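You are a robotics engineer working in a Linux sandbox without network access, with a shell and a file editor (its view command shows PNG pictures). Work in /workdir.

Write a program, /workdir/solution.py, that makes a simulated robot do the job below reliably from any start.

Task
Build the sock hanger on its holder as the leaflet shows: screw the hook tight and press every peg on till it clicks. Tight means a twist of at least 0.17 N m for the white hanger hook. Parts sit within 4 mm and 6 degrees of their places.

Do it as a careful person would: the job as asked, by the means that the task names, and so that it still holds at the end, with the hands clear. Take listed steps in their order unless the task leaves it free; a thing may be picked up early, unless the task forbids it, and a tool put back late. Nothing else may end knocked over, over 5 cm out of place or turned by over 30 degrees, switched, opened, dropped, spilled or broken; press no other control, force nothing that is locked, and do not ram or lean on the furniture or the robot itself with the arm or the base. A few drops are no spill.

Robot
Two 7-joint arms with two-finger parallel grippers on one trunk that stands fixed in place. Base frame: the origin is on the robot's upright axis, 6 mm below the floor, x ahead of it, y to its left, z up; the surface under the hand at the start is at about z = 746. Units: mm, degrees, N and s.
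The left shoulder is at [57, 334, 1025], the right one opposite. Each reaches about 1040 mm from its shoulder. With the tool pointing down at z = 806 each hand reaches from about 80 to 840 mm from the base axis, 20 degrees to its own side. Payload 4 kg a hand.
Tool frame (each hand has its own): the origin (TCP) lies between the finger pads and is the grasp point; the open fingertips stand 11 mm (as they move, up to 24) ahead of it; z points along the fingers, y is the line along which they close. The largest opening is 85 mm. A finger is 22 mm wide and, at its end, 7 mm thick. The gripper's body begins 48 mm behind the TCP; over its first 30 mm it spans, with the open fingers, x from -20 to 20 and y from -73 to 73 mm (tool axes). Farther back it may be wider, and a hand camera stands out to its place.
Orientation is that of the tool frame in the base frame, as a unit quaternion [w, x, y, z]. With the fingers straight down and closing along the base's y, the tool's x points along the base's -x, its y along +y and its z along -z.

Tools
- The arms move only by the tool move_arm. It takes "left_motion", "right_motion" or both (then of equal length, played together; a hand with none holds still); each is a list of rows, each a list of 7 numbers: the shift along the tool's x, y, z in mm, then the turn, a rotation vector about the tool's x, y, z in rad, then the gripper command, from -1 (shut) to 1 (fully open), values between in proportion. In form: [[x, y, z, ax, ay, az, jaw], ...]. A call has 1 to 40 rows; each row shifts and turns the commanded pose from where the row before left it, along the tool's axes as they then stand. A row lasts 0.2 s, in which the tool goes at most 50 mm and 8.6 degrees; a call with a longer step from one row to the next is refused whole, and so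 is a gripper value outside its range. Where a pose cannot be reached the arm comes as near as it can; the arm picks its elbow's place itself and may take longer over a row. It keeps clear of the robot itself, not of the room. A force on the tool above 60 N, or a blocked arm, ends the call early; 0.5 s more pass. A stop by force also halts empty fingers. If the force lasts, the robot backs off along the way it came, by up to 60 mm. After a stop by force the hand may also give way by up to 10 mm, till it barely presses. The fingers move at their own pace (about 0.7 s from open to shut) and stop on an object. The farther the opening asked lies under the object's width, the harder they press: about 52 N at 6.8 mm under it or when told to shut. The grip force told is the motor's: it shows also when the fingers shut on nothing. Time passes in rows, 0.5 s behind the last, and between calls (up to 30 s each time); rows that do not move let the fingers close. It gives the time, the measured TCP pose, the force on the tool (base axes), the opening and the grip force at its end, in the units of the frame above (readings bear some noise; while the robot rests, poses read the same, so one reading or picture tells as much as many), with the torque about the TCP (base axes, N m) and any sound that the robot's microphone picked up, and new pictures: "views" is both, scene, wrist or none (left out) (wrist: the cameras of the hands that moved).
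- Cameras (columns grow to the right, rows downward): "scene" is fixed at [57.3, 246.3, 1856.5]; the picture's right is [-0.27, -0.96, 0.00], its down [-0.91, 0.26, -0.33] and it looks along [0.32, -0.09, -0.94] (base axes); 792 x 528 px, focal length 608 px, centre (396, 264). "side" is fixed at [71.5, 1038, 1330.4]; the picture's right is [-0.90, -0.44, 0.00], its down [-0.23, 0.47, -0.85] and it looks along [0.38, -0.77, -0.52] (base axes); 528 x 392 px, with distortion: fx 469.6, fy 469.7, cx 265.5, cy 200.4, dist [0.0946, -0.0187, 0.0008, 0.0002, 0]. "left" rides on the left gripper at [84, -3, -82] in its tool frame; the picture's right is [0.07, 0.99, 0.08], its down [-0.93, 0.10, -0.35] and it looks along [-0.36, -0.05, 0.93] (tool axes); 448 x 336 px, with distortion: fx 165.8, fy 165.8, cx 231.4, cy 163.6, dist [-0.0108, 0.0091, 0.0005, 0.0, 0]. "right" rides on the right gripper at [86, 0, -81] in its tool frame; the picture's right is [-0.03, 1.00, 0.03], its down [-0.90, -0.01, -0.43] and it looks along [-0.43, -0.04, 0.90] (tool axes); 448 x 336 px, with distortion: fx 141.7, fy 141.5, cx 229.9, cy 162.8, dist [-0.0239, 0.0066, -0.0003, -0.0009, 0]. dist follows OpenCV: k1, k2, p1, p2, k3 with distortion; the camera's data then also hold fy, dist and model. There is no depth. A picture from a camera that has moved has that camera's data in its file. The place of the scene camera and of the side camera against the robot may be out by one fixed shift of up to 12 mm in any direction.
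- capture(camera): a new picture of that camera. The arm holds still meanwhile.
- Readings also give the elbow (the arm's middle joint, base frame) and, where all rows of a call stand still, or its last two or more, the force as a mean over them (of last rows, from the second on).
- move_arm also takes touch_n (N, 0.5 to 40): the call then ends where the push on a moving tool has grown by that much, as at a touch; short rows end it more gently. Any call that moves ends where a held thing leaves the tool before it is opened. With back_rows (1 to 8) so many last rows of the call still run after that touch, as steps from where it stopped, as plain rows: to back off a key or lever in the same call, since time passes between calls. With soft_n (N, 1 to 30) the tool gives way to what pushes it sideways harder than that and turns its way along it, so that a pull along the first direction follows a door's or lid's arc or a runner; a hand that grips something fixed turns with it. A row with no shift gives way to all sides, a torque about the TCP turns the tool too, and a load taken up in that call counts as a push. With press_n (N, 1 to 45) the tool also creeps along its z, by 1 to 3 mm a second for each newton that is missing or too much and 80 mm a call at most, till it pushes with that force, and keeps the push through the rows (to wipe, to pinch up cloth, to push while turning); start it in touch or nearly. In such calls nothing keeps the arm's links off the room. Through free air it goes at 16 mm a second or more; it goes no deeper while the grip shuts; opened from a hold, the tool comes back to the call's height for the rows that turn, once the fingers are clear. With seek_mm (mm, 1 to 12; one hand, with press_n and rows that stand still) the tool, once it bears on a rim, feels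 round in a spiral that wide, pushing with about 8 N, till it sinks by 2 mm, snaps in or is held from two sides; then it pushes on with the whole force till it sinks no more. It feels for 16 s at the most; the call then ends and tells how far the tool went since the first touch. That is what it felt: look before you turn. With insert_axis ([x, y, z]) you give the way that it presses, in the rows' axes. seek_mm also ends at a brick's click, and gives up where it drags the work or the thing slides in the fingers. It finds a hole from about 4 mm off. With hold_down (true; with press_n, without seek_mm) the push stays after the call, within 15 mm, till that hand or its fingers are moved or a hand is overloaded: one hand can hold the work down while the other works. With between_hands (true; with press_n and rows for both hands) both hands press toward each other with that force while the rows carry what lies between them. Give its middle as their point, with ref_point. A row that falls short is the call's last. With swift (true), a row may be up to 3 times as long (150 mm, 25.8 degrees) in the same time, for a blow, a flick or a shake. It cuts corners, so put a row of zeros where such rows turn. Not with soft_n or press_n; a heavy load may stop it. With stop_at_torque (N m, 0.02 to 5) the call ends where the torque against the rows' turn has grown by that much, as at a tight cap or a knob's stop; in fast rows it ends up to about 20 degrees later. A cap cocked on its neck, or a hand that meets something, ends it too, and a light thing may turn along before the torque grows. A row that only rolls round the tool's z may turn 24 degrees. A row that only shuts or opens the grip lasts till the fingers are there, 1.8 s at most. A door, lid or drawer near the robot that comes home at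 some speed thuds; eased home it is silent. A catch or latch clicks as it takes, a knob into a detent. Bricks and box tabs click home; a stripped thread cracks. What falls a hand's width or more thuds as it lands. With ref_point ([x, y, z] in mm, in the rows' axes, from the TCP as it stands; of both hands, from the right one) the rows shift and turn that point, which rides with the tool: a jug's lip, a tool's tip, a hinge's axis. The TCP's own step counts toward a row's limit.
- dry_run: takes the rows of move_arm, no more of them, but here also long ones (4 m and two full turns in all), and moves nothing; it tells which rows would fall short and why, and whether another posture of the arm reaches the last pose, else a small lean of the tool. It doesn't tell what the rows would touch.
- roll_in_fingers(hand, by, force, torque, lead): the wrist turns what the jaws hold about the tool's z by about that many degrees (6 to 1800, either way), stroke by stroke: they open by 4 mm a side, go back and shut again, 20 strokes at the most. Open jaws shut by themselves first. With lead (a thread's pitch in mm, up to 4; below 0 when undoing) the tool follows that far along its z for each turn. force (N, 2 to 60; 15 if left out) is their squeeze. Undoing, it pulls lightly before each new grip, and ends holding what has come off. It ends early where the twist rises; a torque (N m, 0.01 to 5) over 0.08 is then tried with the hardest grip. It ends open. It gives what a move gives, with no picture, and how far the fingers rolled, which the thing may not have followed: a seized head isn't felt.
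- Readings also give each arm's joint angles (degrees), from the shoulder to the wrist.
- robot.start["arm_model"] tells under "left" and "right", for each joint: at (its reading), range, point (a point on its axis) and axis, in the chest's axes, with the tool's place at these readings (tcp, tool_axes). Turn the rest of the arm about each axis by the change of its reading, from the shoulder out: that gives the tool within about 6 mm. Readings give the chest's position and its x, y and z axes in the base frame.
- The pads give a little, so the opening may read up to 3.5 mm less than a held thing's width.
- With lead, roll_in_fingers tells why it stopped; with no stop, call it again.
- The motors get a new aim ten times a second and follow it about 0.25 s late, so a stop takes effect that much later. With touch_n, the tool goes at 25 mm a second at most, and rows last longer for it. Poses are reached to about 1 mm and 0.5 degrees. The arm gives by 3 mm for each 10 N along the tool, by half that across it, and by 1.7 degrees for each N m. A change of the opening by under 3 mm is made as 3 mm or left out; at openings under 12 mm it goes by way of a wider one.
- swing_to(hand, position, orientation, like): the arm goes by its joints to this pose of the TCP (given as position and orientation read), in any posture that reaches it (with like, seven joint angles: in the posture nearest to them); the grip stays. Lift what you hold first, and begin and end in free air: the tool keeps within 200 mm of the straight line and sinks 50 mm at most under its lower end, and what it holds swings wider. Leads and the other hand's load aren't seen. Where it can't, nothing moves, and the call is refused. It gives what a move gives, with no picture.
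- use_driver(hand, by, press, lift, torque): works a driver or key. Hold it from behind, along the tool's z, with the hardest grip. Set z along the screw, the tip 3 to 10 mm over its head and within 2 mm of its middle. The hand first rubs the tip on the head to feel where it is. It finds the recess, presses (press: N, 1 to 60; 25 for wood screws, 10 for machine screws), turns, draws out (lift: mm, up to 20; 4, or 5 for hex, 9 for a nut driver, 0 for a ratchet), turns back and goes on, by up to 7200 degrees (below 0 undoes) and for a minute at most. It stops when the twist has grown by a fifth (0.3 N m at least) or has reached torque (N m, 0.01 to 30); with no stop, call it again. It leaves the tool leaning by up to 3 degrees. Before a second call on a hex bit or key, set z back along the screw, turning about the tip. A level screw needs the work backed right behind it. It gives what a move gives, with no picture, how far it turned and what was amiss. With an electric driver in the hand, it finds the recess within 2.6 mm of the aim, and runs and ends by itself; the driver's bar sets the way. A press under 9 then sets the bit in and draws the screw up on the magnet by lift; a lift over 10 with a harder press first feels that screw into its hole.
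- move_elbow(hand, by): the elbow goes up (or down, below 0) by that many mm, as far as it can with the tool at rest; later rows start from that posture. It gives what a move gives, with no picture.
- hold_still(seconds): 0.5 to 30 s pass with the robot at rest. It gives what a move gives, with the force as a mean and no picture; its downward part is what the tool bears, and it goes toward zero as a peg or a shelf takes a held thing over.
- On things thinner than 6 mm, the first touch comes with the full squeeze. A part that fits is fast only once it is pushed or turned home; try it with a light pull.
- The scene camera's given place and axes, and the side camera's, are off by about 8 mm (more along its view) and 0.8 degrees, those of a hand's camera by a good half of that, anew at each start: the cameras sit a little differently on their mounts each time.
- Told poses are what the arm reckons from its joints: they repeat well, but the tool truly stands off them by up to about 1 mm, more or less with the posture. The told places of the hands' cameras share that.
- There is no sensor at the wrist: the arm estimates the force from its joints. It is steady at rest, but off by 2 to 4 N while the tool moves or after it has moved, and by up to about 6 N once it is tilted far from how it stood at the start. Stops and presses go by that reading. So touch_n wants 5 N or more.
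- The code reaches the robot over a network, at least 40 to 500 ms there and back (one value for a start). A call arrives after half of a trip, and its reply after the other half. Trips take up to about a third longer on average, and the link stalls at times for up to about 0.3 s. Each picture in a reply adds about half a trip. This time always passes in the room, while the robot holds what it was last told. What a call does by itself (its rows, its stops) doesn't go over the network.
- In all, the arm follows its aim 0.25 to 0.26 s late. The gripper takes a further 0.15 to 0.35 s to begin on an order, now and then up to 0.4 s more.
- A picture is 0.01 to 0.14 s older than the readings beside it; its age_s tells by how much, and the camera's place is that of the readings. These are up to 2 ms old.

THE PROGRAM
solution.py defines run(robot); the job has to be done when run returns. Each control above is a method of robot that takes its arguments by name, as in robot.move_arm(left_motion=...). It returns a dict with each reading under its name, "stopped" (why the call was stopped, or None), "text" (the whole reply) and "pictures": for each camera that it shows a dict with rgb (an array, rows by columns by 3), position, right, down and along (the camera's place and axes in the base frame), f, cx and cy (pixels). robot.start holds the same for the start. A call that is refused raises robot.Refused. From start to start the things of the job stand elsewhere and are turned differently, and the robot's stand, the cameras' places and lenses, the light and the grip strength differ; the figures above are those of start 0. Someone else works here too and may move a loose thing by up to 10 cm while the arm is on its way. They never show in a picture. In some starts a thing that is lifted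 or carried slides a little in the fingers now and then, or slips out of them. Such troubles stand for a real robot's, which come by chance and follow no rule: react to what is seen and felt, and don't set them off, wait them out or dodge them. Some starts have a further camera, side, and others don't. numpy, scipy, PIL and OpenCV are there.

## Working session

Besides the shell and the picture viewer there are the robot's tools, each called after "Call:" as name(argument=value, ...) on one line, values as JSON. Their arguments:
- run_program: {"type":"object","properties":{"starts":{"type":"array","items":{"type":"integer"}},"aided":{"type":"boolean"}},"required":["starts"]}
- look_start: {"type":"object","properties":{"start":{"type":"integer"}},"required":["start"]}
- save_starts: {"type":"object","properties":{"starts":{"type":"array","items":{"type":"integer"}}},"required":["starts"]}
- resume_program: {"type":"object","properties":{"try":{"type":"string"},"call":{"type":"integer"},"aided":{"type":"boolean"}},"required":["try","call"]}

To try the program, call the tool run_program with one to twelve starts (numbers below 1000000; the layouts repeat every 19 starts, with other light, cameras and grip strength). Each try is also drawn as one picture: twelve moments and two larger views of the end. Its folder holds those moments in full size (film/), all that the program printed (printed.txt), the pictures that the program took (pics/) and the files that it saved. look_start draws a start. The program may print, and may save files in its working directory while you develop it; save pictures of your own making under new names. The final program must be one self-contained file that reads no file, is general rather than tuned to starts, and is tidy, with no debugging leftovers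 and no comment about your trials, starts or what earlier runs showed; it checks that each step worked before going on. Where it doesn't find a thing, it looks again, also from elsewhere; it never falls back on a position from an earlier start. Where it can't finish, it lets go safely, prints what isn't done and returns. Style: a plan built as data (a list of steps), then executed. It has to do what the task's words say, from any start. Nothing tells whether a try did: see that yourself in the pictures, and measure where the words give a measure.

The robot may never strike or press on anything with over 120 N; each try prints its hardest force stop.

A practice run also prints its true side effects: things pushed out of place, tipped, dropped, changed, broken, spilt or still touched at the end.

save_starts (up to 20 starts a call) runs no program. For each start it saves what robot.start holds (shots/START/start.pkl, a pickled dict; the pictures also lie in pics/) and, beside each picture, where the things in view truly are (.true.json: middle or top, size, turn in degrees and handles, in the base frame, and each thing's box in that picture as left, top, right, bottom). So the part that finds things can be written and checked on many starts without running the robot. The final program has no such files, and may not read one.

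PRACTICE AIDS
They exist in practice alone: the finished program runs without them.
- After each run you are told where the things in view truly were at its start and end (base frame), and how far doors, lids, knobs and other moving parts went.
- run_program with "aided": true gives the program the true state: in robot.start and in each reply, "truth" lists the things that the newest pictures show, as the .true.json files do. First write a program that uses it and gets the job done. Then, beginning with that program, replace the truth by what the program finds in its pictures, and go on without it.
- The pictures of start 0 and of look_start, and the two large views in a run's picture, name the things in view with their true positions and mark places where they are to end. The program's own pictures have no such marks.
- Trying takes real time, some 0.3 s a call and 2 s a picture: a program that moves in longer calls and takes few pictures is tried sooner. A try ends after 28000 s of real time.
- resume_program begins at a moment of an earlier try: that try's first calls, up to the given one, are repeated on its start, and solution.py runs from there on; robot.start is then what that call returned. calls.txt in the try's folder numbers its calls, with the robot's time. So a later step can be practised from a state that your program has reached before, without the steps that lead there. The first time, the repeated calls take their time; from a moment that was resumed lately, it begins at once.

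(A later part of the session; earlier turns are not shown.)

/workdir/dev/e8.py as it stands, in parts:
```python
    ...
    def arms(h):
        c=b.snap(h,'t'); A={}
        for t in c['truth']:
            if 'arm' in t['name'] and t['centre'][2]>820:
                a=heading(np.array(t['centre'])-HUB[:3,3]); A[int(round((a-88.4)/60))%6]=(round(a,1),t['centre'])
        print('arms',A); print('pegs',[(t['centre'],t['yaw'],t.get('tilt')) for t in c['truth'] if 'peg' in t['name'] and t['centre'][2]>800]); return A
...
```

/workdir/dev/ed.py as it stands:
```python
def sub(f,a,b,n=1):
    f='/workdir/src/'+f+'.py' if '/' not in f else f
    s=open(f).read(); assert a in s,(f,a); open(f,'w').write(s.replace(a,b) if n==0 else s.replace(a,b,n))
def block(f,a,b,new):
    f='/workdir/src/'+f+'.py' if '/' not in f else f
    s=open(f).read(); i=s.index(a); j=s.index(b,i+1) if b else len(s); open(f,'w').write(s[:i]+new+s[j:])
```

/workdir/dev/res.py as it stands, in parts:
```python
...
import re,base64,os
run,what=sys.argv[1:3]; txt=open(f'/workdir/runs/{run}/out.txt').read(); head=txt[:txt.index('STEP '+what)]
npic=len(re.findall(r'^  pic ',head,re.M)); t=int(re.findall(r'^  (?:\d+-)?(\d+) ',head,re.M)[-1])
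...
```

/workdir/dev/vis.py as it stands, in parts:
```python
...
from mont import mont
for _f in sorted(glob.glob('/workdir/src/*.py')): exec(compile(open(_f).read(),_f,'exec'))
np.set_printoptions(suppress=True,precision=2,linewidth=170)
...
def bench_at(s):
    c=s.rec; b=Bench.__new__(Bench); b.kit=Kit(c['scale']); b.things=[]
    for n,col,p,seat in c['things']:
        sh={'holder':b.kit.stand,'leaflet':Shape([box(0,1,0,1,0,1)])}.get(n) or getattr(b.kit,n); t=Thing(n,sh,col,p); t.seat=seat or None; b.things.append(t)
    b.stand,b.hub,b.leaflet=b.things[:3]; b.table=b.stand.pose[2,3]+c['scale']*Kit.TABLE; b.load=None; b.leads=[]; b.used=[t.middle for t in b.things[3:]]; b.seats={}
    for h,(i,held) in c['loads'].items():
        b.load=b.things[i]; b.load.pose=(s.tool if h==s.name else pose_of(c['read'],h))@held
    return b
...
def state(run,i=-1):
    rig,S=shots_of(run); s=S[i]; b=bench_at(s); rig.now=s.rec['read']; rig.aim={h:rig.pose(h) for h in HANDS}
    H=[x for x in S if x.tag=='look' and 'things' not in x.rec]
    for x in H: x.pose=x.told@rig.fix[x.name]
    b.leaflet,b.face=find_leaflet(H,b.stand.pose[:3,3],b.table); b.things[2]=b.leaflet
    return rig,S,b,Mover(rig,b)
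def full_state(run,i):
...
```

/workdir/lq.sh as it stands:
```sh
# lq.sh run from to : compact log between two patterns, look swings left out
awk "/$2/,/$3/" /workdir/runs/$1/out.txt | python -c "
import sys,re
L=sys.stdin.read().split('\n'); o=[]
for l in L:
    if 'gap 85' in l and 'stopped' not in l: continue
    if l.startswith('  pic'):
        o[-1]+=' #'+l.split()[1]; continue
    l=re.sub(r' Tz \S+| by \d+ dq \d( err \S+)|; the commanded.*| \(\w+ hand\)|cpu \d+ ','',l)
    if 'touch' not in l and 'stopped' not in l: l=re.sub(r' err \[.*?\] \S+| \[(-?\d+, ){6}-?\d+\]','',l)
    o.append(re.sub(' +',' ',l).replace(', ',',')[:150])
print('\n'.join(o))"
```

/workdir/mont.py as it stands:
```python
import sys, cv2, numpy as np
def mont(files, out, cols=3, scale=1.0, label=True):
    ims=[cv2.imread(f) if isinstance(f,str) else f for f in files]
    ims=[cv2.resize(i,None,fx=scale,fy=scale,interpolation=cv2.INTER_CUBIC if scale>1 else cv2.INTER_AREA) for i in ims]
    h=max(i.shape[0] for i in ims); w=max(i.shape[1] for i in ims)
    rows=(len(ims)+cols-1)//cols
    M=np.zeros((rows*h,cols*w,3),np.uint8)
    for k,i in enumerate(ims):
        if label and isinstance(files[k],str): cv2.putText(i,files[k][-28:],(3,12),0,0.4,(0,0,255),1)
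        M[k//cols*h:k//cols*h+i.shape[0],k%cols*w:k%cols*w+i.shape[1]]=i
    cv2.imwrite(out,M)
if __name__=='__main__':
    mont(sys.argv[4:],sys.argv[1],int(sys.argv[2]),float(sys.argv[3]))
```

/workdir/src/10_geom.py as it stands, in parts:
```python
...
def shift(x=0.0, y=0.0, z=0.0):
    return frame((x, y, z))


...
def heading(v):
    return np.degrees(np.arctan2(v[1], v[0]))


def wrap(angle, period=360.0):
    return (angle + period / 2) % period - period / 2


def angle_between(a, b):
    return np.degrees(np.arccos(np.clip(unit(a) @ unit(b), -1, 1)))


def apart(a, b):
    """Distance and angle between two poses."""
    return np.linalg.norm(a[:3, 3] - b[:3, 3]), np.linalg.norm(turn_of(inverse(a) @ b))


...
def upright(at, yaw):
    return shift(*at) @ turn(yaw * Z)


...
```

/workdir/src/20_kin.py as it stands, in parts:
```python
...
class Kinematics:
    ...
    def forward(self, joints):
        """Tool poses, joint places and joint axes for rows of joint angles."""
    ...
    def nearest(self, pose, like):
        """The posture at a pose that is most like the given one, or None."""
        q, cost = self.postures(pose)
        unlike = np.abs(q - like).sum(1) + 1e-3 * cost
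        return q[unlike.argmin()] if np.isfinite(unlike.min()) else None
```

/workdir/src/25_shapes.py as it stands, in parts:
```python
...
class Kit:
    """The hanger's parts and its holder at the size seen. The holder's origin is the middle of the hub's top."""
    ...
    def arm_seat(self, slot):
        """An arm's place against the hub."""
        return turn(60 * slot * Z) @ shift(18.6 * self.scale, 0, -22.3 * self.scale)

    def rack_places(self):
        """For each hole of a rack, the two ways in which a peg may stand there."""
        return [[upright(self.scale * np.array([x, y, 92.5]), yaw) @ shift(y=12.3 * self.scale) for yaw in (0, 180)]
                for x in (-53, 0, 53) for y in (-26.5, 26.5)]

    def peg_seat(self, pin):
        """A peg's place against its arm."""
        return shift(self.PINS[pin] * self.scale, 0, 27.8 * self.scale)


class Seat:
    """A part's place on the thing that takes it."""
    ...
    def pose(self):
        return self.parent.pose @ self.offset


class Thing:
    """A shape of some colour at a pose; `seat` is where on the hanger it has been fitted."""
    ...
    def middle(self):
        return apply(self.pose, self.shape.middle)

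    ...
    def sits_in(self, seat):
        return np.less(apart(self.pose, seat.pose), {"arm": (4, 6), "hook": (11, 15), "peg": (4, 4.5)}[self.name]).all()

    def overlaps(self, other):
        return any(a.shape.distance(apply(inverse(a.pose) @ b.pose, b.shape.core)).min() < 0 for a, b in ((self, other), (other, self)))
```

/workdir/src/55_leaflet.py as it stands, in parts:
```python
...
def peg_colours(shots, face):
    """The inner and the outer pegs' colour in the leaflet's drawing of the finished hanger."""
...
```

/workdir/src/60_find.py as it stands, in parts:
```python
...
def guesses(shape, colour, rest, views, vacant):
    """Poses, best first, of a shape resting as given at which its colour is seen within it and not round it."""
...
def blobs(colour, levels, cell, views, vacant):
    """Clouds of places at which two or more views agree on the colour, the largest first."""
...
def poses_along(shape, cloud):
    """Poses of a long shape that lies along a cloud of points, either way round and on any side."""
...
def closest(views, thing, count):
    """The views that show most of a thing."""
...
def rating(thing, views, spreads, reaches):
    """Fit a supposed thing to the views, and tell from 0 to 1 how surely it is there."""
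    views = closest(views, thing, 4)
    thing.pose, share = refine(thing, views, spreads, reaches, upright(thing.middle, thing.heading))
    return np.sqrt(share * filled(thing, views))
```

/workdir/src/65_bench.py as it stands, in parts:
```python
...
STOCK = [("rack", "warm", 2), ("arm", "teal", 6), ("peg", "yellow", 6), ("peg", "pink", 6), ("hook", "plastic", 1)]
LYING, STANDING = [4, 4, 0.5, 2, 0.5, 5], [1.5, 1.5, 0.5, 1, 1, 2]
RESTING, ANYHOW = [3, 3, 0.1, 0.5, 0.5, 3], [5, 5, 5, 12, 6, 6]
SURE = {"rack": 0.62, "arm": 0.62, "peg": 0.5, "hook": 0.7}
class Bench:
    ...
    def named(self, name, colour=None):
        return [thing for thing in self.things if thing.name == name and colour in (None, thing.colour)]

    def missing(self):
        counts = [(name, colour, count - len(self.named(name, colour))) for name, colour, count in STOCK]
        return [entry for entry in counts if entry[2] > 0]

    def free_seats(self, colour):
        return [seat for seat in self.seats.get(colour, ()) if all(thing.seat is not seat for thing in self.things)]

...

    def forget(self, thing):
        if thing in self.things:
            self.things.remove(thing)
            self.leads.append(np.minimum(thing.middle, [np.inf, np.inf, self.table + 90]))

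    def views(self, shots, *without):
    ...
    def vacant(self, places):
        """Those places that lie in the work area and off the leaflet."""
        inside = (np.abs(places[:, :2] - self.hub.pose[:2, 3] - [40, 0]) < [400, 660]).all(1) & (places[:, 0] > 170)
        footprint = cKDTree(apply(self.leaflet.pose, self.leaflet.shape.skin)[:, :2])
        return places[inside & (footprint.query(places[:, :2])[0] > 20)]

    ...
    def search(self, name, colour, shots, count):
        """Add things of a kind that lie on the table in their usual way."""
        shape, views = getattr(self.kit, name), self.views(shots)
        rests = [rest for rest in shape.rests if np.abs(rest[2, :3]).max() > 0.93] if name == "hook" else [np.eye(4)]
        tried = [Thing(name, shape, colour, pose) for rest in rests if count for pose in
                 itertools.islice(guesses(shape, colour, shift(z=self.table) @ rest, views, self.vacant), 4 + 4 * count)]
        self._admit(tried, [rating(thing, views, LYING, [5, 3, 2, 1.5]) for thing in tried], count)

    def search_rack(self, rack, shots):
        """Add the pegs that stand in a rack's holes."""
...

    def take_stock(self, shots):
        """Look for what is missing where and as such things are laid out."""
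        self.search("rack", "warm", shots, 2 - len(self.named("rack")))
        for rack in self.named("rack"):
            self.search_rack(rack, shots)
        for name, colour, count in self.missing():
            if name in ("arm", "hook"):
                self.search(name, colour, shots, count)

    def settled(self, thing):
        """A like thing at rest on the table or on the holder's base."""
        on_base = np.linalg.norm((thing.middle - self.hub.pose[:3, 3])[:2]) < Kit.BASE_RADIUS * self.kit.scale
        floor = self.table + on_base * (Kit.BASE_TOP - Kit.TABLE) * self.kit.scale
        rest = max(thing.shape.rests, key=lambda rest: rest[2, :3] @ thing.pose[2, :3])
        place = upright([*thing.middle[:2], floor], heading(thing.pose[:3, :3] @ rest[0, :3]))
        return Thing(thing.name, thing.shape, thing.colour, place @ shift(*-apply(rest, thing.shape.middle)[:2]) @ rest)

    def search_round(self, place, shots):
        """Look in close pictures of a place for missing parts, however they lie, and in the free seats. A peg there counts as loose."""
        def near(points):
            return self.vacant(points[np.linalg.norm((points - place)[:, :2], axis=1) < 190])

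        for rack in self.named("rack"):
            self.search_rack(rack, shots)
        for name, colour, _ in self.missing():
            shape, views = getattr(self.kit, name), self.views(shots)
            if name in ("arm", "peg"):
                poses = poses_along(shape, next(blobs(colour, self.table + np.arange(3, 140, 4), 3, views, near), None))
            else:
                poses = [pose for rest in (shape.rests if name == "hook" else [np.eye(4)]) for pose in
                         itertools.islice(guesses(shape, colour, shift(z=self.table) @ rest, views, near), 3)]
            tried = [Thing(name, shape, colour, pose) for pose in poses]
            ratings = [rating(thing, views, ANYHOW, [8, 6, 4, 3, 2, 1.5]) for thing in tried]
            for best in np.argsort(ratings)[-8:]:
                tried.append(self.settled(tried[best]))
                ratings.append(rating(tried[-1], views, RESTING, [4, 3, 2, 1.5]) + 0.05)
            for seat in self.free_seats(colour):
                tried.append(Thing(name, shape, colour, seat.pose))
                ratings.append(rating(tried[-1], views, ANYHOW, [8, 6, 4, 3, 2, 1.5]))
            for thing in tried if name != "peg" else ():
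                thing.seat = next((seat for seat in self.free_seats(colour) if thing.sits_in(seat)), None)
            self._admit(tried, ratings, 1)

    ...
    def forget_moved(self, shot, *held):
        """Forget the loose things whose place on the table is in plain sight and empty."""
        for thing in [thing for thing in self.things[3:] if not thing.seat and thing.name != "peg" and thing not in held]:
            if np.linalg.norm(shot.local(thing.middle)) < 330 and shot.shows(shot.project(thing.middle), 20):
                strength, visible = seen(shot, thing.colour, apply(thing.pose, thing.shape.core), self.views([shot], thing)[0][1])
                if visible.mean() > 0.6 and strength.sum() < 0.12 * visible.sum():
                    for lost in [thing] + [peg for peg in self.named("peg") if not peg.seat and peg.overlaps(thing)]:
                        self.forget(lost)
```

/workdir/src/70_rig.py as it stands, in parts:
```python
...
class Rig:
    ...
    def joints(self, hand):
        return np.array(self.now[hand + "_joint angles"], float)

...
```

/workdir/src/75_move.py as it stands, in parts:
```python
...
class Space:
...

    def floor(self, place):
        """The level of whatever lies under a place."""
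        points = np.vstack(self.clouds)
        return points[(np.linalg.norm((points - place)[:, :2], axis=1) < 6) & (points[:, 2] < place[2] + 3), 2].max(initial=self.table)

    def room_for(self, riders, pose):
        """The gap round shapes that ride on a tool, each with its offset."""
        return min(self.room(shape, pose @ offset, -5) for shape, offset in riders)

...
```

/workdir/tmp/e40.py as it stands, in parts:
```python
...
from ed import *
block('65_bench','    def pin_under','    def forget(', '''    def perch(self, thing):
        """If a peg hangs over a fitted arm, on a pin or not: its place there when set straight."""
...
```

```bash
cd /workdir && sed -n 212,245p runs/037_start125/out.txt | cut -c1-190; cat > tmp/k6.py <<'E'
exec(open('dev/vis.py').read())
rig,S,b,m=state('037_start122',125)
a=rig.arms['right']; q=rig.joints('right'); print(q,rig.pose('right')); print(a.forward(q[None])[1][0][[1,3,5]], b.table,b.hub.pose[:3,3])
p=rig.pose('right')@shift(z=-44); q2=a.nearest(p,q); print(q2,a.forward(q2[None])[1][0][[1,3,5]])
for t in b.things[2:]: print(t.name,t.middle.round(),end='; ')
E
OMP_NUM_THREADS=1 python tmp/k6.py
```

```text
  540-547 swing r [ 365 -261 1044] by 120 dq 7 err 0.4 gap 85.0 [-91, -10, -41, 141, -66, 74, 132] 
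  pic 46 look
  547-552 swing(2,) r [ 184 -206  953] by 64 dq 2 err 0.5 gap 85.0 [-55, -9, -38, 142, -33, 68, 68] 
  552-555 swing(0,) r [ 151 -226  940] by 16 dq 3 err 0.3 gap 85.0 [-46, -9, -37, 142, -25, 66, 52] 
  555-564 swing r [ 337 -151 1069] by 150 dq 0 err 0.2 gap 85.0 [72, -9, 0, 127, 50, 62, -97] 
  pic 47 look
  564-568 swing r [ 344  -74 1030] by 53 dq 0 err 0.5 gap 85.0 [81, 26, 0, 108, 52, 86, -150] 
  pic 48 look
 > choose right at [462.3, -159.7, 978.7] to [518.0, 71.5, 832.6] hub tilt 12 w 8
  572 move r [ 344  -74 1030] err [0.0, -0.2, 0.1] 0.1 F[-0.8, -1.0, -0.2] Tz -0.12 gap 19.2 
  574 move r [ 344  -74 1101] err [-0.5, 0.5, -0.3] 0.5 F[0.1, -1.1, -2.3] Tz -0.1 gap 19.2 
  574-579 swing r [ 479 -169 1077] by 80 dq 2 err 0.7 gap 19.2 [28, 15, 0, 85, 11, 75, -61] 
  580 move r [ 479 -169 1042] err [-0.3, 0.1, 0.0] 0.2 F[0.1, -0.7, 0.2] Tz -0.08 gap 19.2 
  pic 49 hover
 > confirm true[-0.6, -0.3, 0.3] -0 t0 [0.7, 0.7, 0.0, 0.3, -0.0, 0.7] q0.57 [-0.1, 0.7, 0.0, 0.1, -0.0, -0.6] q0.43
Could not fit arm 5 yet: the arm or a thing near it is not where it was seen
  584 move l [ 445 -125 1024] err [-0.2, -0.3, 0.9] 0.0 F[2.7, -4.0, -2.7] Tz -0.83 gap 13.3 touch_n=10 
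  584-587 swing r [ 400 -400 1146] by 73 dq 44 err 186.0 gap 17.9 [-12, 5, 0, 83, 0, 92, 12] stopped (right hand): the arm was blocked; the commanded pose is now the measured one
Could not fit arm 5 yet: the right hand was stopped: stopped (right hand): the arm was blocked; the commanded pose is now the measured one
  589 move l [ 433 -141 1069] err [-3.6, -5.5, -23.0] 1.2 F[1.3, -2.1, -1.9] Tz -0.36 gap 13.5 touch_n=10 stopped in row 5 (left hand): the force on t
  590 move l [ 433 -141 1035] err [-0.1, 0.2, 0.4] 0.4 F[2.1, -3.1, -1.6] Tz -0.65 gap 13.5 touch_n=20 
Could not fit arm 5 yet: the arm holds fast
  592 move l [ 433 -141 1036] err [0.1, -0.1, -0.3] 0.3 F[1.7, -3.1, -2.0] Tz -0.67 gap 23.9  heard: thud
  594 move l [ 433 -141 1080] err [-0.3, 0.0, -0.4] 0.2 F[2.4, -0.9, -2.6] Tz -0.5 gap 23.9 
  596 move r [ 456 -236 1125] err [-1.1, 1.1, 3.8] 0.5 F[-1.2, 0.3, -2.0] Tz -0.16 gap 17.9 
STEP fit arm 5 5 cpu 103 call 182
  598 move r [ 455 -234 1129] err [0.0, 0.0, -0.2] 0.1 F[-1.3, 0.3, -2.0] Tz -0.17 gap 85.0 
  598-608 swing l [ 400  522 1146] by 170 dq 1 err 1.0 gap 23.9 [-30, 10, 0, 76, 0, 93, 30] 
  608-614 swing r [494 -49 932] by 112 dq 1 err 0.6 gap 85.0 [47, 60, 11, 41, 12, 111, -144] 
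  pic 50 look
  614-620 swing r [ 362 -100  932] by 77 dq 1 err 0.4 gap 85.0 [67, 22, 0, 118, 46, 57, -130] 
  pic 51 look
  620-628 swing r [ 260 -169  877] by 125 dq 1 err 0.6 gap 85.0 [2, 16, -26, 130, -9, 42, -6] 
  628-635 swing r [ 385 -247  932] by 126 dq 4 err 0.3 gap 85.0 [-63, 11, -51, 141, -65, 27, 120] 
[-11.4  72.1 -26.4 104.3 -91.6 100.1  -5.4] [[   0.03   -1.      0.05  502.2 ]
 [   0.58    0.06    0.82  -25.9 ]
 [  -0.82    0.      0.58 1054.5 ]
 [   0.      0.      0.      1.  ]]
[[  58.99 -335.25 1024.9 ]
 [ 450.47 -414.77 1156.98]
 [ 487.37 -278.17  876.22]] 739.0166749132746 [470.81  57.71 848.72]
[-11.63  73.51 -19.22 103.53 -88.87 106.9   -5.  ] [[  58.97 -335.25 1024.9 ]
 [ 453.45 -416.71 1146.45]
 [ 485.63 -314.41  850.89]]
leaflet [819.  77. 872.]; rack [ 377. -251.  750.]; rack [ 525. -265.  750.]; peg [359. 133. 812.]; peg [ 357. -301.  784.]; peg [397. 110. 812.]; peg [553.  97. 812.]; peg [ 570. -226.  785.]; peg [481. 192. 812.]; peg [479. 148. 812.]; peg [ 492. -307.  784.]; arm [400.  19. 838.]; arm [541.  97. 838.]; arm [540.  18. 838.]; arm [474. 138. 838.]; arm [470. -23. 838.]; arm [402. 100. 838.]; hook [470.  57. 900.]; peg [546.   8. 812.]; peg [389.  19. 812.]; peg [465. -33. 812.]; peg [ 504.   -1. 1077.]; 
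```

```bash
cd /workdir && sed -n '/^def gripper/,/^class Kit/p' src/25_shapes.py; grep -n "Could" runs/037_start121/out.txt | cut -c1-150; sh lq.sh 037_start121 'set the hook on the hub 0' 'ZZZ' | grep -v "swing" | cut -c1-170 | head -30; sh lq.sh 037_start125 'fit arm 5 0' 'fit arm 6' | grep -v "swing\|move" | cut -c1-170
```

```text
def gripper(gap):
    tip, pad = finger_tip(gap), gap / 2
    knuckle = box(-14, 14, pad, pad + 32, tip - 56, tip - 47)
    finger = [box(-11, 11, pad, pad + 10, tip - 38, tip),
              np.vstack([box(-11, 11, pad, pad + 14, tip - 38, tip - 20), knuckle]),
              np.vstack([knuckle, box(-20, 20, pad, pad + 14, tip - 50, tip - 39), box(-20, 20, 6, 64 + gap / 9, -92, -60)])]
    return Shape(finger + [solid * [1, -1, 1] for solid in finger]
                 + [drum(41, -150, -63, 12), box(62, 106, -24, 24, -122, -72), drum(47, -330, -150, 12),
                    box(0, 82, -47, 47, -205, -145), box(-55, 0, -20, 20, -135, -84)], grain=10)


class Kit:
211:Could not set the hook on the hub yet: FORCED
265:Could not set the hook on the hub yet: not found: 1 hook
314:Could not set the hook on the hub yet: not found: 1 hook
363:Could not set the hook on the hub yet: not found: 1 hook
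405:Could not set the hook on the hub yet: not found: 1 hook
454:Could not set the hook on the hub yet: not found: 1 hook
503:Could not set the hook on the hub yet: not found: 1 hook
558:Could not set the hook on the hub yet: not found: 1 hook
STEP set the hook on the hub 0 call 141
 > choose left at [356.9,223.3,770.2] to [414.9,29.1,858.9] hub tilt 84 w 8
 370 move l [466 59 902] F[-1.4,0.0,0.3] gap 19.1 
 372 move l [466 59 937] F[-1.3,0.4,0.7] gap 19.1 
 388 move l [386 216 849] F[-1.0,0.9,-0.6] gap 19.1  #44
 > confirm true[-0.7,0.4,-0.3] 165 t94 [1.4,-0.4,0.1,-0.7,0.3,-0.6] q0.98
 392 move l [387 216 804] err [-0.3,0.1,0.5] 0.1 F[-1.4,0.9,0.6] gap 19.1 touch_n=9 
 393 move l [387 216 804] F[-1.4,1.0,0.9] gap 7.9 
 396 move l [387 216 854] err [0.4,0.0,0.1] 0.2 F[-2.1,0.2,-1.4] gap 7.9 touch_n=10 
 398 move l [388 216 960] F[-1.1,0.1,-0.4] gap 7.9 
 404 move l [406 145 988] F[-1.8,1.3,0.5] gap 44.6 
 406 move l [406 145 988] F[-1.8,1.1,0.2] gap 44.6 
 407 move l [406 145 988] F[-1.8,1.0,0.3] gap 0.0  #45
Could not set the hook on the hub yet: FORCED
 410 move l [ 406 145 1033] F[-2.8,1.5,0.8] gap 0.0 
STEP set the hook on the hub 1 call 156 #46 #47 #48 #49
 > search_round [392.3,134.1,829.4] [('hook','plastic',1)] arm true[-1.0,-2.1,-0.1] -1 t0 True #50 #51 #52 #53
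 > take_stock [('hook','plastic',1)] #54 #55 #56 #57
 > take_stock [('hook','plastic',1)] #58 #59 #60
 > search_round [230.7,600.2,755.6] [('hook','plastic',1)] arm true[-1.0,-2.1,-0.1] -1 t0 True #61 #62 #63 #64
 > search_round [226.8,266.6,755.2] [('hook','plastic',1)] arm true[-1.0,-2.1,-0.1] -1 t0 True
Could not set the hook on the hub yet: not found: 1 hook
STEP set the hook on the hub 2 call 203 #65 #66 #67 #68
 > take_stock [('hook','plastic',1)] #69 #70 #71 #72
 > take_stock [('hook','plastic',1)] #73 #74 #75 #76
 > search_round [325.1,561.4,756.3] [('hook','plastic',1)] arm true[-1.0,-2.1,-0.1] -1 t0 True #77 #78 #79 #80
 > search_round [263.0,-76.8,754.3] [('hook','plastic',1)] arm true[-1.0,-2.1,-0.1] -1 t0 True
Could not set the hook on the hub yet: not found: 1 hook
STEP set the hook on the hub 3 call 246 #81 #82 #83 #84
 > take_stock [('hook','plastic',1)] #85 #86 #87 #88
STEP fit arm 5 0 call 106
 > choose left at [746.4,415.3,749.8] to [518.0,71.5,832.6] hub tilt 0 w 8
 > confirm true[-0.6,-0.2,0.2] -0 t0 [-0.2,0.2,-0.0,0.3,0.0,0.2] q0.97 [0.0,0.1,0.0,-0.7,-0.0,0.3] q0.70
Could not fit arm 5 yet: FORCED
STEP fit arm 5 1 call 120
 > search_round [477.4,129.2,828.8] [] arm true[0.2,-1.3,0.1] -0 t90 False
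 > choose right at [452.0,137.7,754.8] to [396.2,160.0,968.0] holder tilt 90 w 17
Could not fit arm 5 yet: the arm did not come out
STEP fit arm 5 2 call 140
 > search_round [452.0,137.7,754.8] [] arm true[-0.3,-1.2,0.8] -0 t90 False
 > choose left at [451.8,138.3,754.8] to [520.6,-193.3,968.0] holder tilt 90 w 17
 > choose right at [462.3,-159.7,978.7] to [518.0,71.5,832.6] hub tilt 12 w 8
 > confirm true[-0.6,-0.3,0.3] -0 t0 [0.7,0.7,0.0,0.3,-0.0,0.7] q0.57 [-0.1,0.7,0.0,0.1,-0.0,-0.6] q0.43
Could not fit arm 5 yet: the arm or a thing near it is not where it was seen
Could not fit arm 5 yet: the right hand was stopped: stopped: the arm was blocked
Could not fit arm 5 yet: the arm holds fast
STEP fit arm 5 5 call 182
 > search_round [461.3,-160.0,828.8] [] arm true[0.9,-0.8,0.2] -0 t90 False
 > choose left at [373.9,-213.2,765.9] to [715.7,405.1,751.4] holder tilt 36 w 17
 > lower True [-1.2,-3.3,0.6,-0.0,0.0,-0.3]
 > search_round [692.8,342.9,745.7] [] arm true[-0.0,-0.5,-0.2] 0 t90 False
 > choose left at [692.8,342.0,744.5] to [396.2,-160.0,968.0] holder tilt 90 w 17
 > choose right at [461.2,-162.4,979.0] to [549.6,68.2,832.6] hub tilt 0 w 8
 > confirm true[-0.6,-0.3,0.0] -0 t0 [0.4,0.7,-0.0,0.8,0.0,0.2] q0.95 [0.0,0.0,0.0,-0.5,-0.0,0.2] q0.68
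 > sight_load true[0.3,0.5,-0.2] 0 t0 [0.6,0.3,0.0,-0.0,0.4,-0.1] q1.00
 > sight [0.3,-0.1,-1.0] q1.00
 > lower True [-0.1,0.5,-0.0,-0.1,0.1,0.1]
 > check true[-0.1,-1.4,-0.5] -1 t0 [0.1,-0.1,0.1,0.1,0.0,0.2] q0.99
STEP fit arm 6 0 call 252
```

View /workdir/runs/037_start121/film.png

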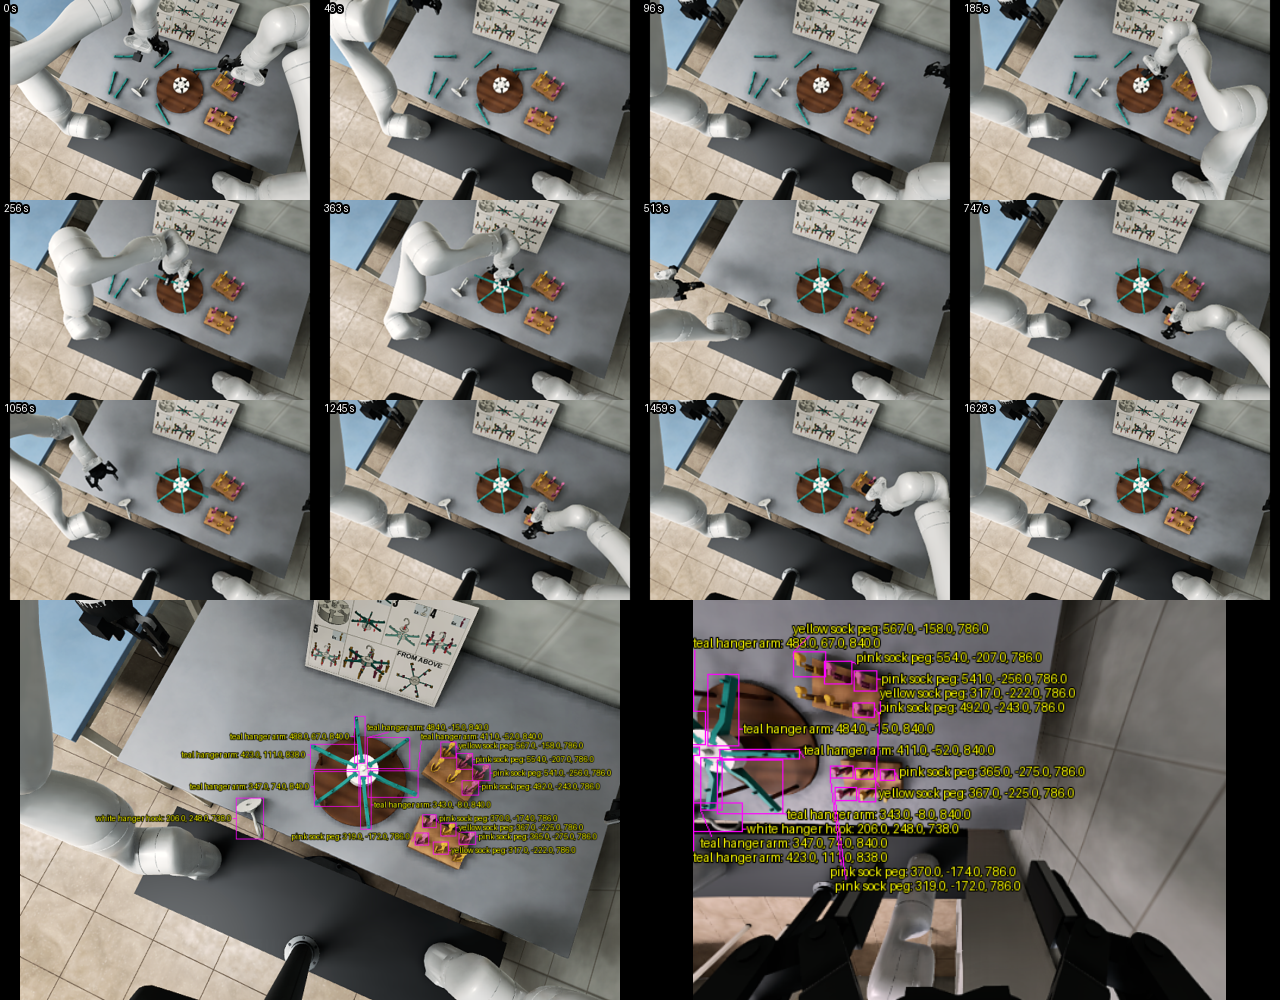

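```bash
cd /workdir && cp -r src src_v3 && cat dev/ed.py && cat > tmp/e1.py <<'E'
import sys; sys.path.insert(0,'dev')
from ed import *
sub('65_bench','''LYING, STANDING = [4, 4, 0.5, 2, 0.5, 5], [1.5, 1.5, 0.5, 1, 1, 2]
RESTING, ANYHOW = [3, 3, 0.1, 0.5, 0.5, 3], [5, 5, 5, 12, 6, 6]''','''LYING, STANDING, SWIVELLING = [4, 4, 0.5, 2, 0.5, 5], [1.5, 1.5, 0.5, 1, 1, 2], [4, 4, 0.5, 2, 2, 15]
RESTING, ANYHOW = [3, 3, 0.1, 0.5, 0.5, 12], [5, 5, 5, 15, 6, 15]''')
sub('65_bench','''    def take_stock(self, shots):
        """Look for what is missing where and as such things are laid out."""
        self.search("rack", "warm", shots, 2 - len(self.named("rack")))
        for rack in self.named("rack"):
            self.search_rack(rack, shots)
''','''    def search_racks(self, shots):
        self.search("rack", "warm", shots, 2 - len(self.named("rack")))
        for rack in self.named("rack"):
            self.search_rack(rack, shots)

    def take_stock(self, shots):
        """Look for what is missing where and as such things are laid out."""
        self.search_racks(shots)
''')
sub('65_bench','''    def forget(self, thing):
        if thing in self.things:
            self.things.remove(thing)
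            self.leads.append(np.minimum(thing.middle, [np.inf, np.inf, self.table + 90]))
''','''    def is_racked(self, peg):
        return any(peg.sits_in(Seat(rack, way)) for rack in self.named("rack") for ways in self.kit.rack_places() for way in ways)

    def forget(self, thing):
        """Note that a thing is to be looked for; with a rack, so are its pegs."""
        if thing in self.things:
            for lost in [thing] + [peg for peg in self.named("peg") if thing.name == "rack" and peg.overlaps(thing)]:
                self.things.remove(lost)
            self.leads.append(np.minimum(thing.middle, [np.inf, np.inf, self.table + 90]))
''')
sub('65_bench','''                    for lost in [thing] + [peg for peg in self.named("peg") if not peg.seat and peg.overlaps(thing)]:
                        self.forget(lost)
''','''                    self.forget(thing)
''')
E
python tmp/e1.py; sed -n '/^class Shape/,/^def gripper/p' src/25_shapes.py
```

```text
def sub(f,a,b,n=1):
    f='/workdir/src/'+f+'.py' if '/' not in f else f
    s=open(f).read(); assert a in s,(f,a); open(f,'w').write(s.replace(a,b) if n==0 else s.replace(a,b,n))
def block(f,a,b,new):
    f='/workdir/src/'+f+'.py' if '/' not in f else f
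    s=open(f).read(); i=s.index(a); j=s.index(b,i+1) if b else len(s); open(f,'w').write(s[:i]+new+s[j:])
class Shape:
    def __init__(self, solids, scale=1.0, grain=3.0):
        self.solids, self.grain = [scale * solid for solid in solids], grain
        self.corners = np.vstack(self.solids)
        self.middle = (self.corners.min(0) + self.corners.max(0)) / 2
        self.radius = np.linalg.norm(self.corners - self.middle, axis=1).max()

    @cached_property
    def planes(self):
        return [np.unique(ConvexHull(solid).equations.round(5), axis=0) for solid in self.solids]

    def distance(self, points):
        """About how far each point lies outside the shape."""
        return np.min([(points @ planes[:, :3].T + planes[:, 3]).max(1) for planes in self.planes], 0)

    @cached_property
    def skin(self):
        points = [self.corners]
        for solid in self.solids:
            for a, b, c in solid[ConvexHull(solid).simplices]:
                u, v = np.meshgrid(*(np.linspace(0, 1, int(np.linalg.norm(end - a) / self.grain) + 2) for end in (b, c)))
                points.append((a + u[..., None] * (b - a) + v[..., None] * (c - a))[u + v <= 1])
        return thinned(np.vstack(points), self.grain)

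    @cached_property
    def bulk(self):
        ranges = (np.arange(low + 0.5, high, self.grain / 2) for low, high in zip(self.corners.min(0), self.corners.max(0)))
        layers = (layer.reshape(-1, 3) for layer in np.stack(np.meshgrid(*ranges), -1))
        return np.vstack([layer[self.distance(layer) < 0] for layer in layers])

    @cached_property
    def core(self):
        """Points well inside and far apart, the first in the thickest place."""
        depth = -self.distance(self.bulk)
        return scattered(np.vstack([self.bulk[depth.argmax()], self.bulk[depth > min(0.2 * depth.max(), 2.5) + 0.1]]), 20)

    @cached_property
    def rests(self):
        """Poses in which the shape may lie on the plane z = 0."""
        faces, centre = ConvexHull(self.corners).equations, self.bulk.mean(0)
        around = np.vstack([circle(1, 0, 4), -Z, circle(1, 0, 12)])
        depths, downs = -(faces[:, :3] @ centre + faces[:, 3]), []
        for way in np.roll(around, np.ptp(self.corners, axis=0).argmax() + 1, axis=1):
            face = faces[(faces[:, :3] @ way / depths).argmax(), :3]
            if all(angle_between(face, down) > 20 for down in downs):
                downs.append(face)
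        poses = [turn(unit(np.cross(down + 1e-4 * Y, -Z)) * angle_between(down, -Z)) for down in downs]
        return [shift(z=-apply(pose, self.corners)[:, 2].min()) @ pose for pose in poses]


def finger_tip(gap):
    """How far the fingertips stand ahead of the TCP."""
    return np.sqrt(57.5 ** 2 - (gap / 2 - 5.7) ** 2) - 33


@lru_cache(maxsize=None)
def gripper(gap):
```

```bash
cd /workdir && cat > tmp/e2.py <<'E'
import sys; sys.path.insert(0,'dev')
from ed import *
block('65_bench','    def search_round(self','            tried = [Thing(name, shape, colour, pose) for pose in poses]','''    def has_moved(self, rack, shots):
        views, found = self.views(shots, rack), Thing(rack.name, rack.shape, rack.colour, rack.pose)
        if len(closest(views, rack, 2)) < 2:
            return False
        return rating(found, views, LYING, [8, 5, 3, 2, 1.5]) < 0.5 or max(apart(found.pose, rack.pose)) > 2.5

    def search_round(self, place, shots):
        """Look in close pictures of a place for missing parts, however they lie, and in the free seats. A peg there counts as loose."""
        def near(points):
            return self.vacant(points[np.linalg.norm((points - place)[:, :2], axis=1) < 190])

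        for rack in self.named("rack"):
            if np.linalg.norm(rack.middle - place) < 130 and self.has_moved(rack, shots):
                self.forget(rack)
        self.search_racks(shots)
        for name, colour in [(name, colour) for name, colour, _ in self.missing() if name != "rack"]:
            shape, views = getattr(self.kit, name), self.views(shots)
            blob = None if name == "hook" else next(blobs(colour, self.table + np.arange(3, 140, 4), 3, views, near), None)
            floor = shift(z=self.floor(place if blob is None else blob.mean(0)))
            poses = poses_along(shape, blob) + [pose for rest in shape.rests for pose in itertools.islice(
                guesses(shape, colour, floor @ rest, views, near), 3 if name == "hook" else 1)]
''')
sub('65_bench','''    def settled(self, thing):
        """A like thing at rest on the table or on the holder's base."""
        on_base = np.linalg.norm((thing.middle - self.hub.pose[:3, 3])[:2]) < Kit.BASE_RADIUS * self.kit.scale
        floor = self.table + on_base * (Kit.BASE_TOP - Kit.TABLE) * self.kit.scale
''','''    def floor(self, place):
        """The level of the table, or of the holder's base."""
        on_base = np.linalg.norm((place - self.hub.pose[:3, 3])[:2]) < Kit.BASE_RADIUS * self.kit.scale
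        return self.table + on_base * (Kit.BASE_TOP - Kit.TABLE) * self.kit.scale

    def settled(self, thing):
        """A like thing at rest."""
''')
sub('65_bench','upright([*thing.middle[:2], floor], heading','upright([*thing.middle[:2], self.floor(thing.middle)], heading')
E
python tmp/e2.py; cat > tmp/k7.py <<'E'
import sys,re
src=open('dev/vis.py').read().replace('/workdir/src/*.py',f'/workdir/{sys.argv[1]}/*.py'); exec(src)
def searches(run):
    pics=[]
    for l in open(f'runs/{run}/out.txt'):
        if m:=re.match(r'  pic (\d+) look',l): pics.append(int(m[1]))
        elif l.startswith(' > search_round') and pics: yield np.array(eval(re.search(r'\[.*?\]',l)[0])),pics; pics=[]
        elif l[:2] in(' >','ST'): pics=[]
for d in [d for g in sys.argv[2:] for d in sorted(glob.glob('runs/'+g))]:
    run=d[5:]; C=list(searches(run))[:9]
    if not C: continue
    rig,S,b0,m=full_state(run,C[0][1][0]); cols=peg_colours([s for s in S if s.tag=='look' and 'things' not in s.rec],b0.face)
    for place,pics in C:
        b=bench_at(S[pics[0]]); b.kit=b0.kit
        for t in b.things[3:]: t.shape=getattr(b0.kit,t.name)
        b.leaflet=b.things[2]=b0.leaflet; b.seats={"teal":[Seat(b.hub,b.kit.arm_seat(k)) for k in range(6)],"plastic":[Seat(b.hub,upright(8.5*b.kit.scale*Z,y)) for y in range(0,360,20)]}
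        for kind in('arm','hook','peg'):
            if kind=='peg' and len(b.named('arm'))==6 and all(a.seat for a in b.named('arm')):
                for pin,c in enumerate(cols): b.seats[c]=[Seat(a,b.kit.peg_seat(pin)) for a in b.named('arm')]
            for t in b.named(kind):
                if t.seat: t.seat=min(b.free_seats(t.colour),key=lambda s:sum(apart(s.pose,t.pose)))
        old=list(b.things); t0=time.process_time(); b.search_round(place,[S[i] for i in pics]); out=[]
        T=[x for i in pics for x in S[i].rec['truth']]
        for t in b.things:
            if t not in old:
                c=[x for x in T if t.name in x['name']]
                if t.name=='rack' or not c: out.append(t.name); continue
                x=min(c,key=lambda x:np.linalg.norm(x['centre']-t.middle)); out.append(f"{t.name} {np.linalg.norm(x['centre']-t.middle):.0f}mm {wrap(x['yaw']-heading(t.pose[:3,0])):.0f} t{x['tilt']}/{angle_between(t.pose[:3,2],Z):.0f}")
        print(run[-3:],pics[0],*out,f'{time.process_time()-t0:.0f}s',flush=True)
        for i in pics: S[i]._paints={}
E
(OMP_NUM_THREADS=1 timeout 570 python tmp/k7.py src_v3 '037*12[2359]' > tmp/o1.txt 2>&1 & OMP_NUM_THREADS=1 timeout 570 python tmp/k7.py src '037*12[2359]' > tmp/o2.txt 2>&1; wait); paste tmp/o1.txt tmp/o2.txt | column -t -s $'\t'
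```

```text
bash: column: command not found
```

```bash
cd /workdir && paste -d'|' tmp/o1.txt tmp/o2.txt | cut -c1-200
```

```text
122 54 peg 33mm -33 t90/65 2s|122 54 peg 2mm 1 t90/90 3s
122 58 peg 1mm 0 t90/90 2s|122 58 peg 1mm 0 t90/90 3s
122 73 peg 1mm 0 t85/82 3s|122 73 peg 1mm -0 t85/82 4s
122 77 peg 1mm -1 t85/82 2s|122 77 peg 1mm -1 t85/82 3s
122 91 peg 2mm -8 t3/4 2s|122 91 peg 1mm -2 t3/4 3s
122 113 peg 18mm 159 t98/128 3s|122 113 peg 4mm -5 t98/88 5s
122 119 peg 1mm 1 t98/101 2s|122 119 peg 1mm -2 t98/98 3s
122 126 peg 1mm -2 t0/0 2s|122 126 peg 1mm -1 t0/0 3s
122 139 peg 7mm -158 t0/171 3s|122 139 rack peg 1mm -0 t0/0 peg 112mm -0 t0/0 3s
123 29 arm 1mm -0 t90/90 2s|123 29 arm 1mm -0 t90/90 4s
123 48 arm 1mm 0 t0/0 2s|123 48 arm 1mm 0 t0/0 3s
123 52 arm 1mm 0 t0/0 2s|123 52 arm 1mm 0 t0/0 3s
125 38 arm 1mm -0 t90/90 2s|125 38 arm 1mm -0 t90/90 4s
125 42 arm 2mm -0 t90/90 2s|125 42 arm 2mm -0 t90/90 4s
125 50 arm 1mm -0 t90/99 2s|125 50 arm 1mm -0 t90/99 3s
125 54 arm 0mm 0 t90/90 2s|125 54 arm 0mm 0 t90/90 3s
125 82 peg 17mm -5 t89/108 2s|125 82 peg 1mm 1 t89/90 3s
125 86 peg 3mm 1 t89/91 3s|125 86 peg 3mm 1 t89/90 4s
125 90 peg 25mm -134 t85/150 2s|125 90 peg 0mm -0 t85/82 3s
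125 94 peg 1mm -0 t85/82 2s|125 94 peg 1mm -0 t85/82 3s
125 124 peg 71mm -4 t0/84 3s|125 124 peg 69mm 1 t0/85 4s
129 63 peg 2mm -8 t3/3 3s|129 63 peg 1mm 5 t3/3 3s
129 68 peg 13mm -24 t86/110 2s|129 68 peg 3mm 2 t86/84 3s
129 72 2s|129 72 peg 3mm 2 t86/83 3s
129 84 peg 17mm 100 t86/168 2s|129 84 peg 2mm 2 t86/84 3s
129 88 peg 29mm -2 t86/161 2s|129 88 peg 2mm 2 t86/84 3s
129 92 peg 35mm -109 t86/166 2s|129 92 peg 2mm 2 t86/84 3s
129 96 2s|129 96 peg 5mm 12 t86/79 3s
129 108 peg 17mm 100 t86/166 2s|129 108 peg 2mm 2 t86/84 3s
129 112 peg 29mm -0 t86/160 2s|129 112 peg 2mm 2 t86/84 3s
```

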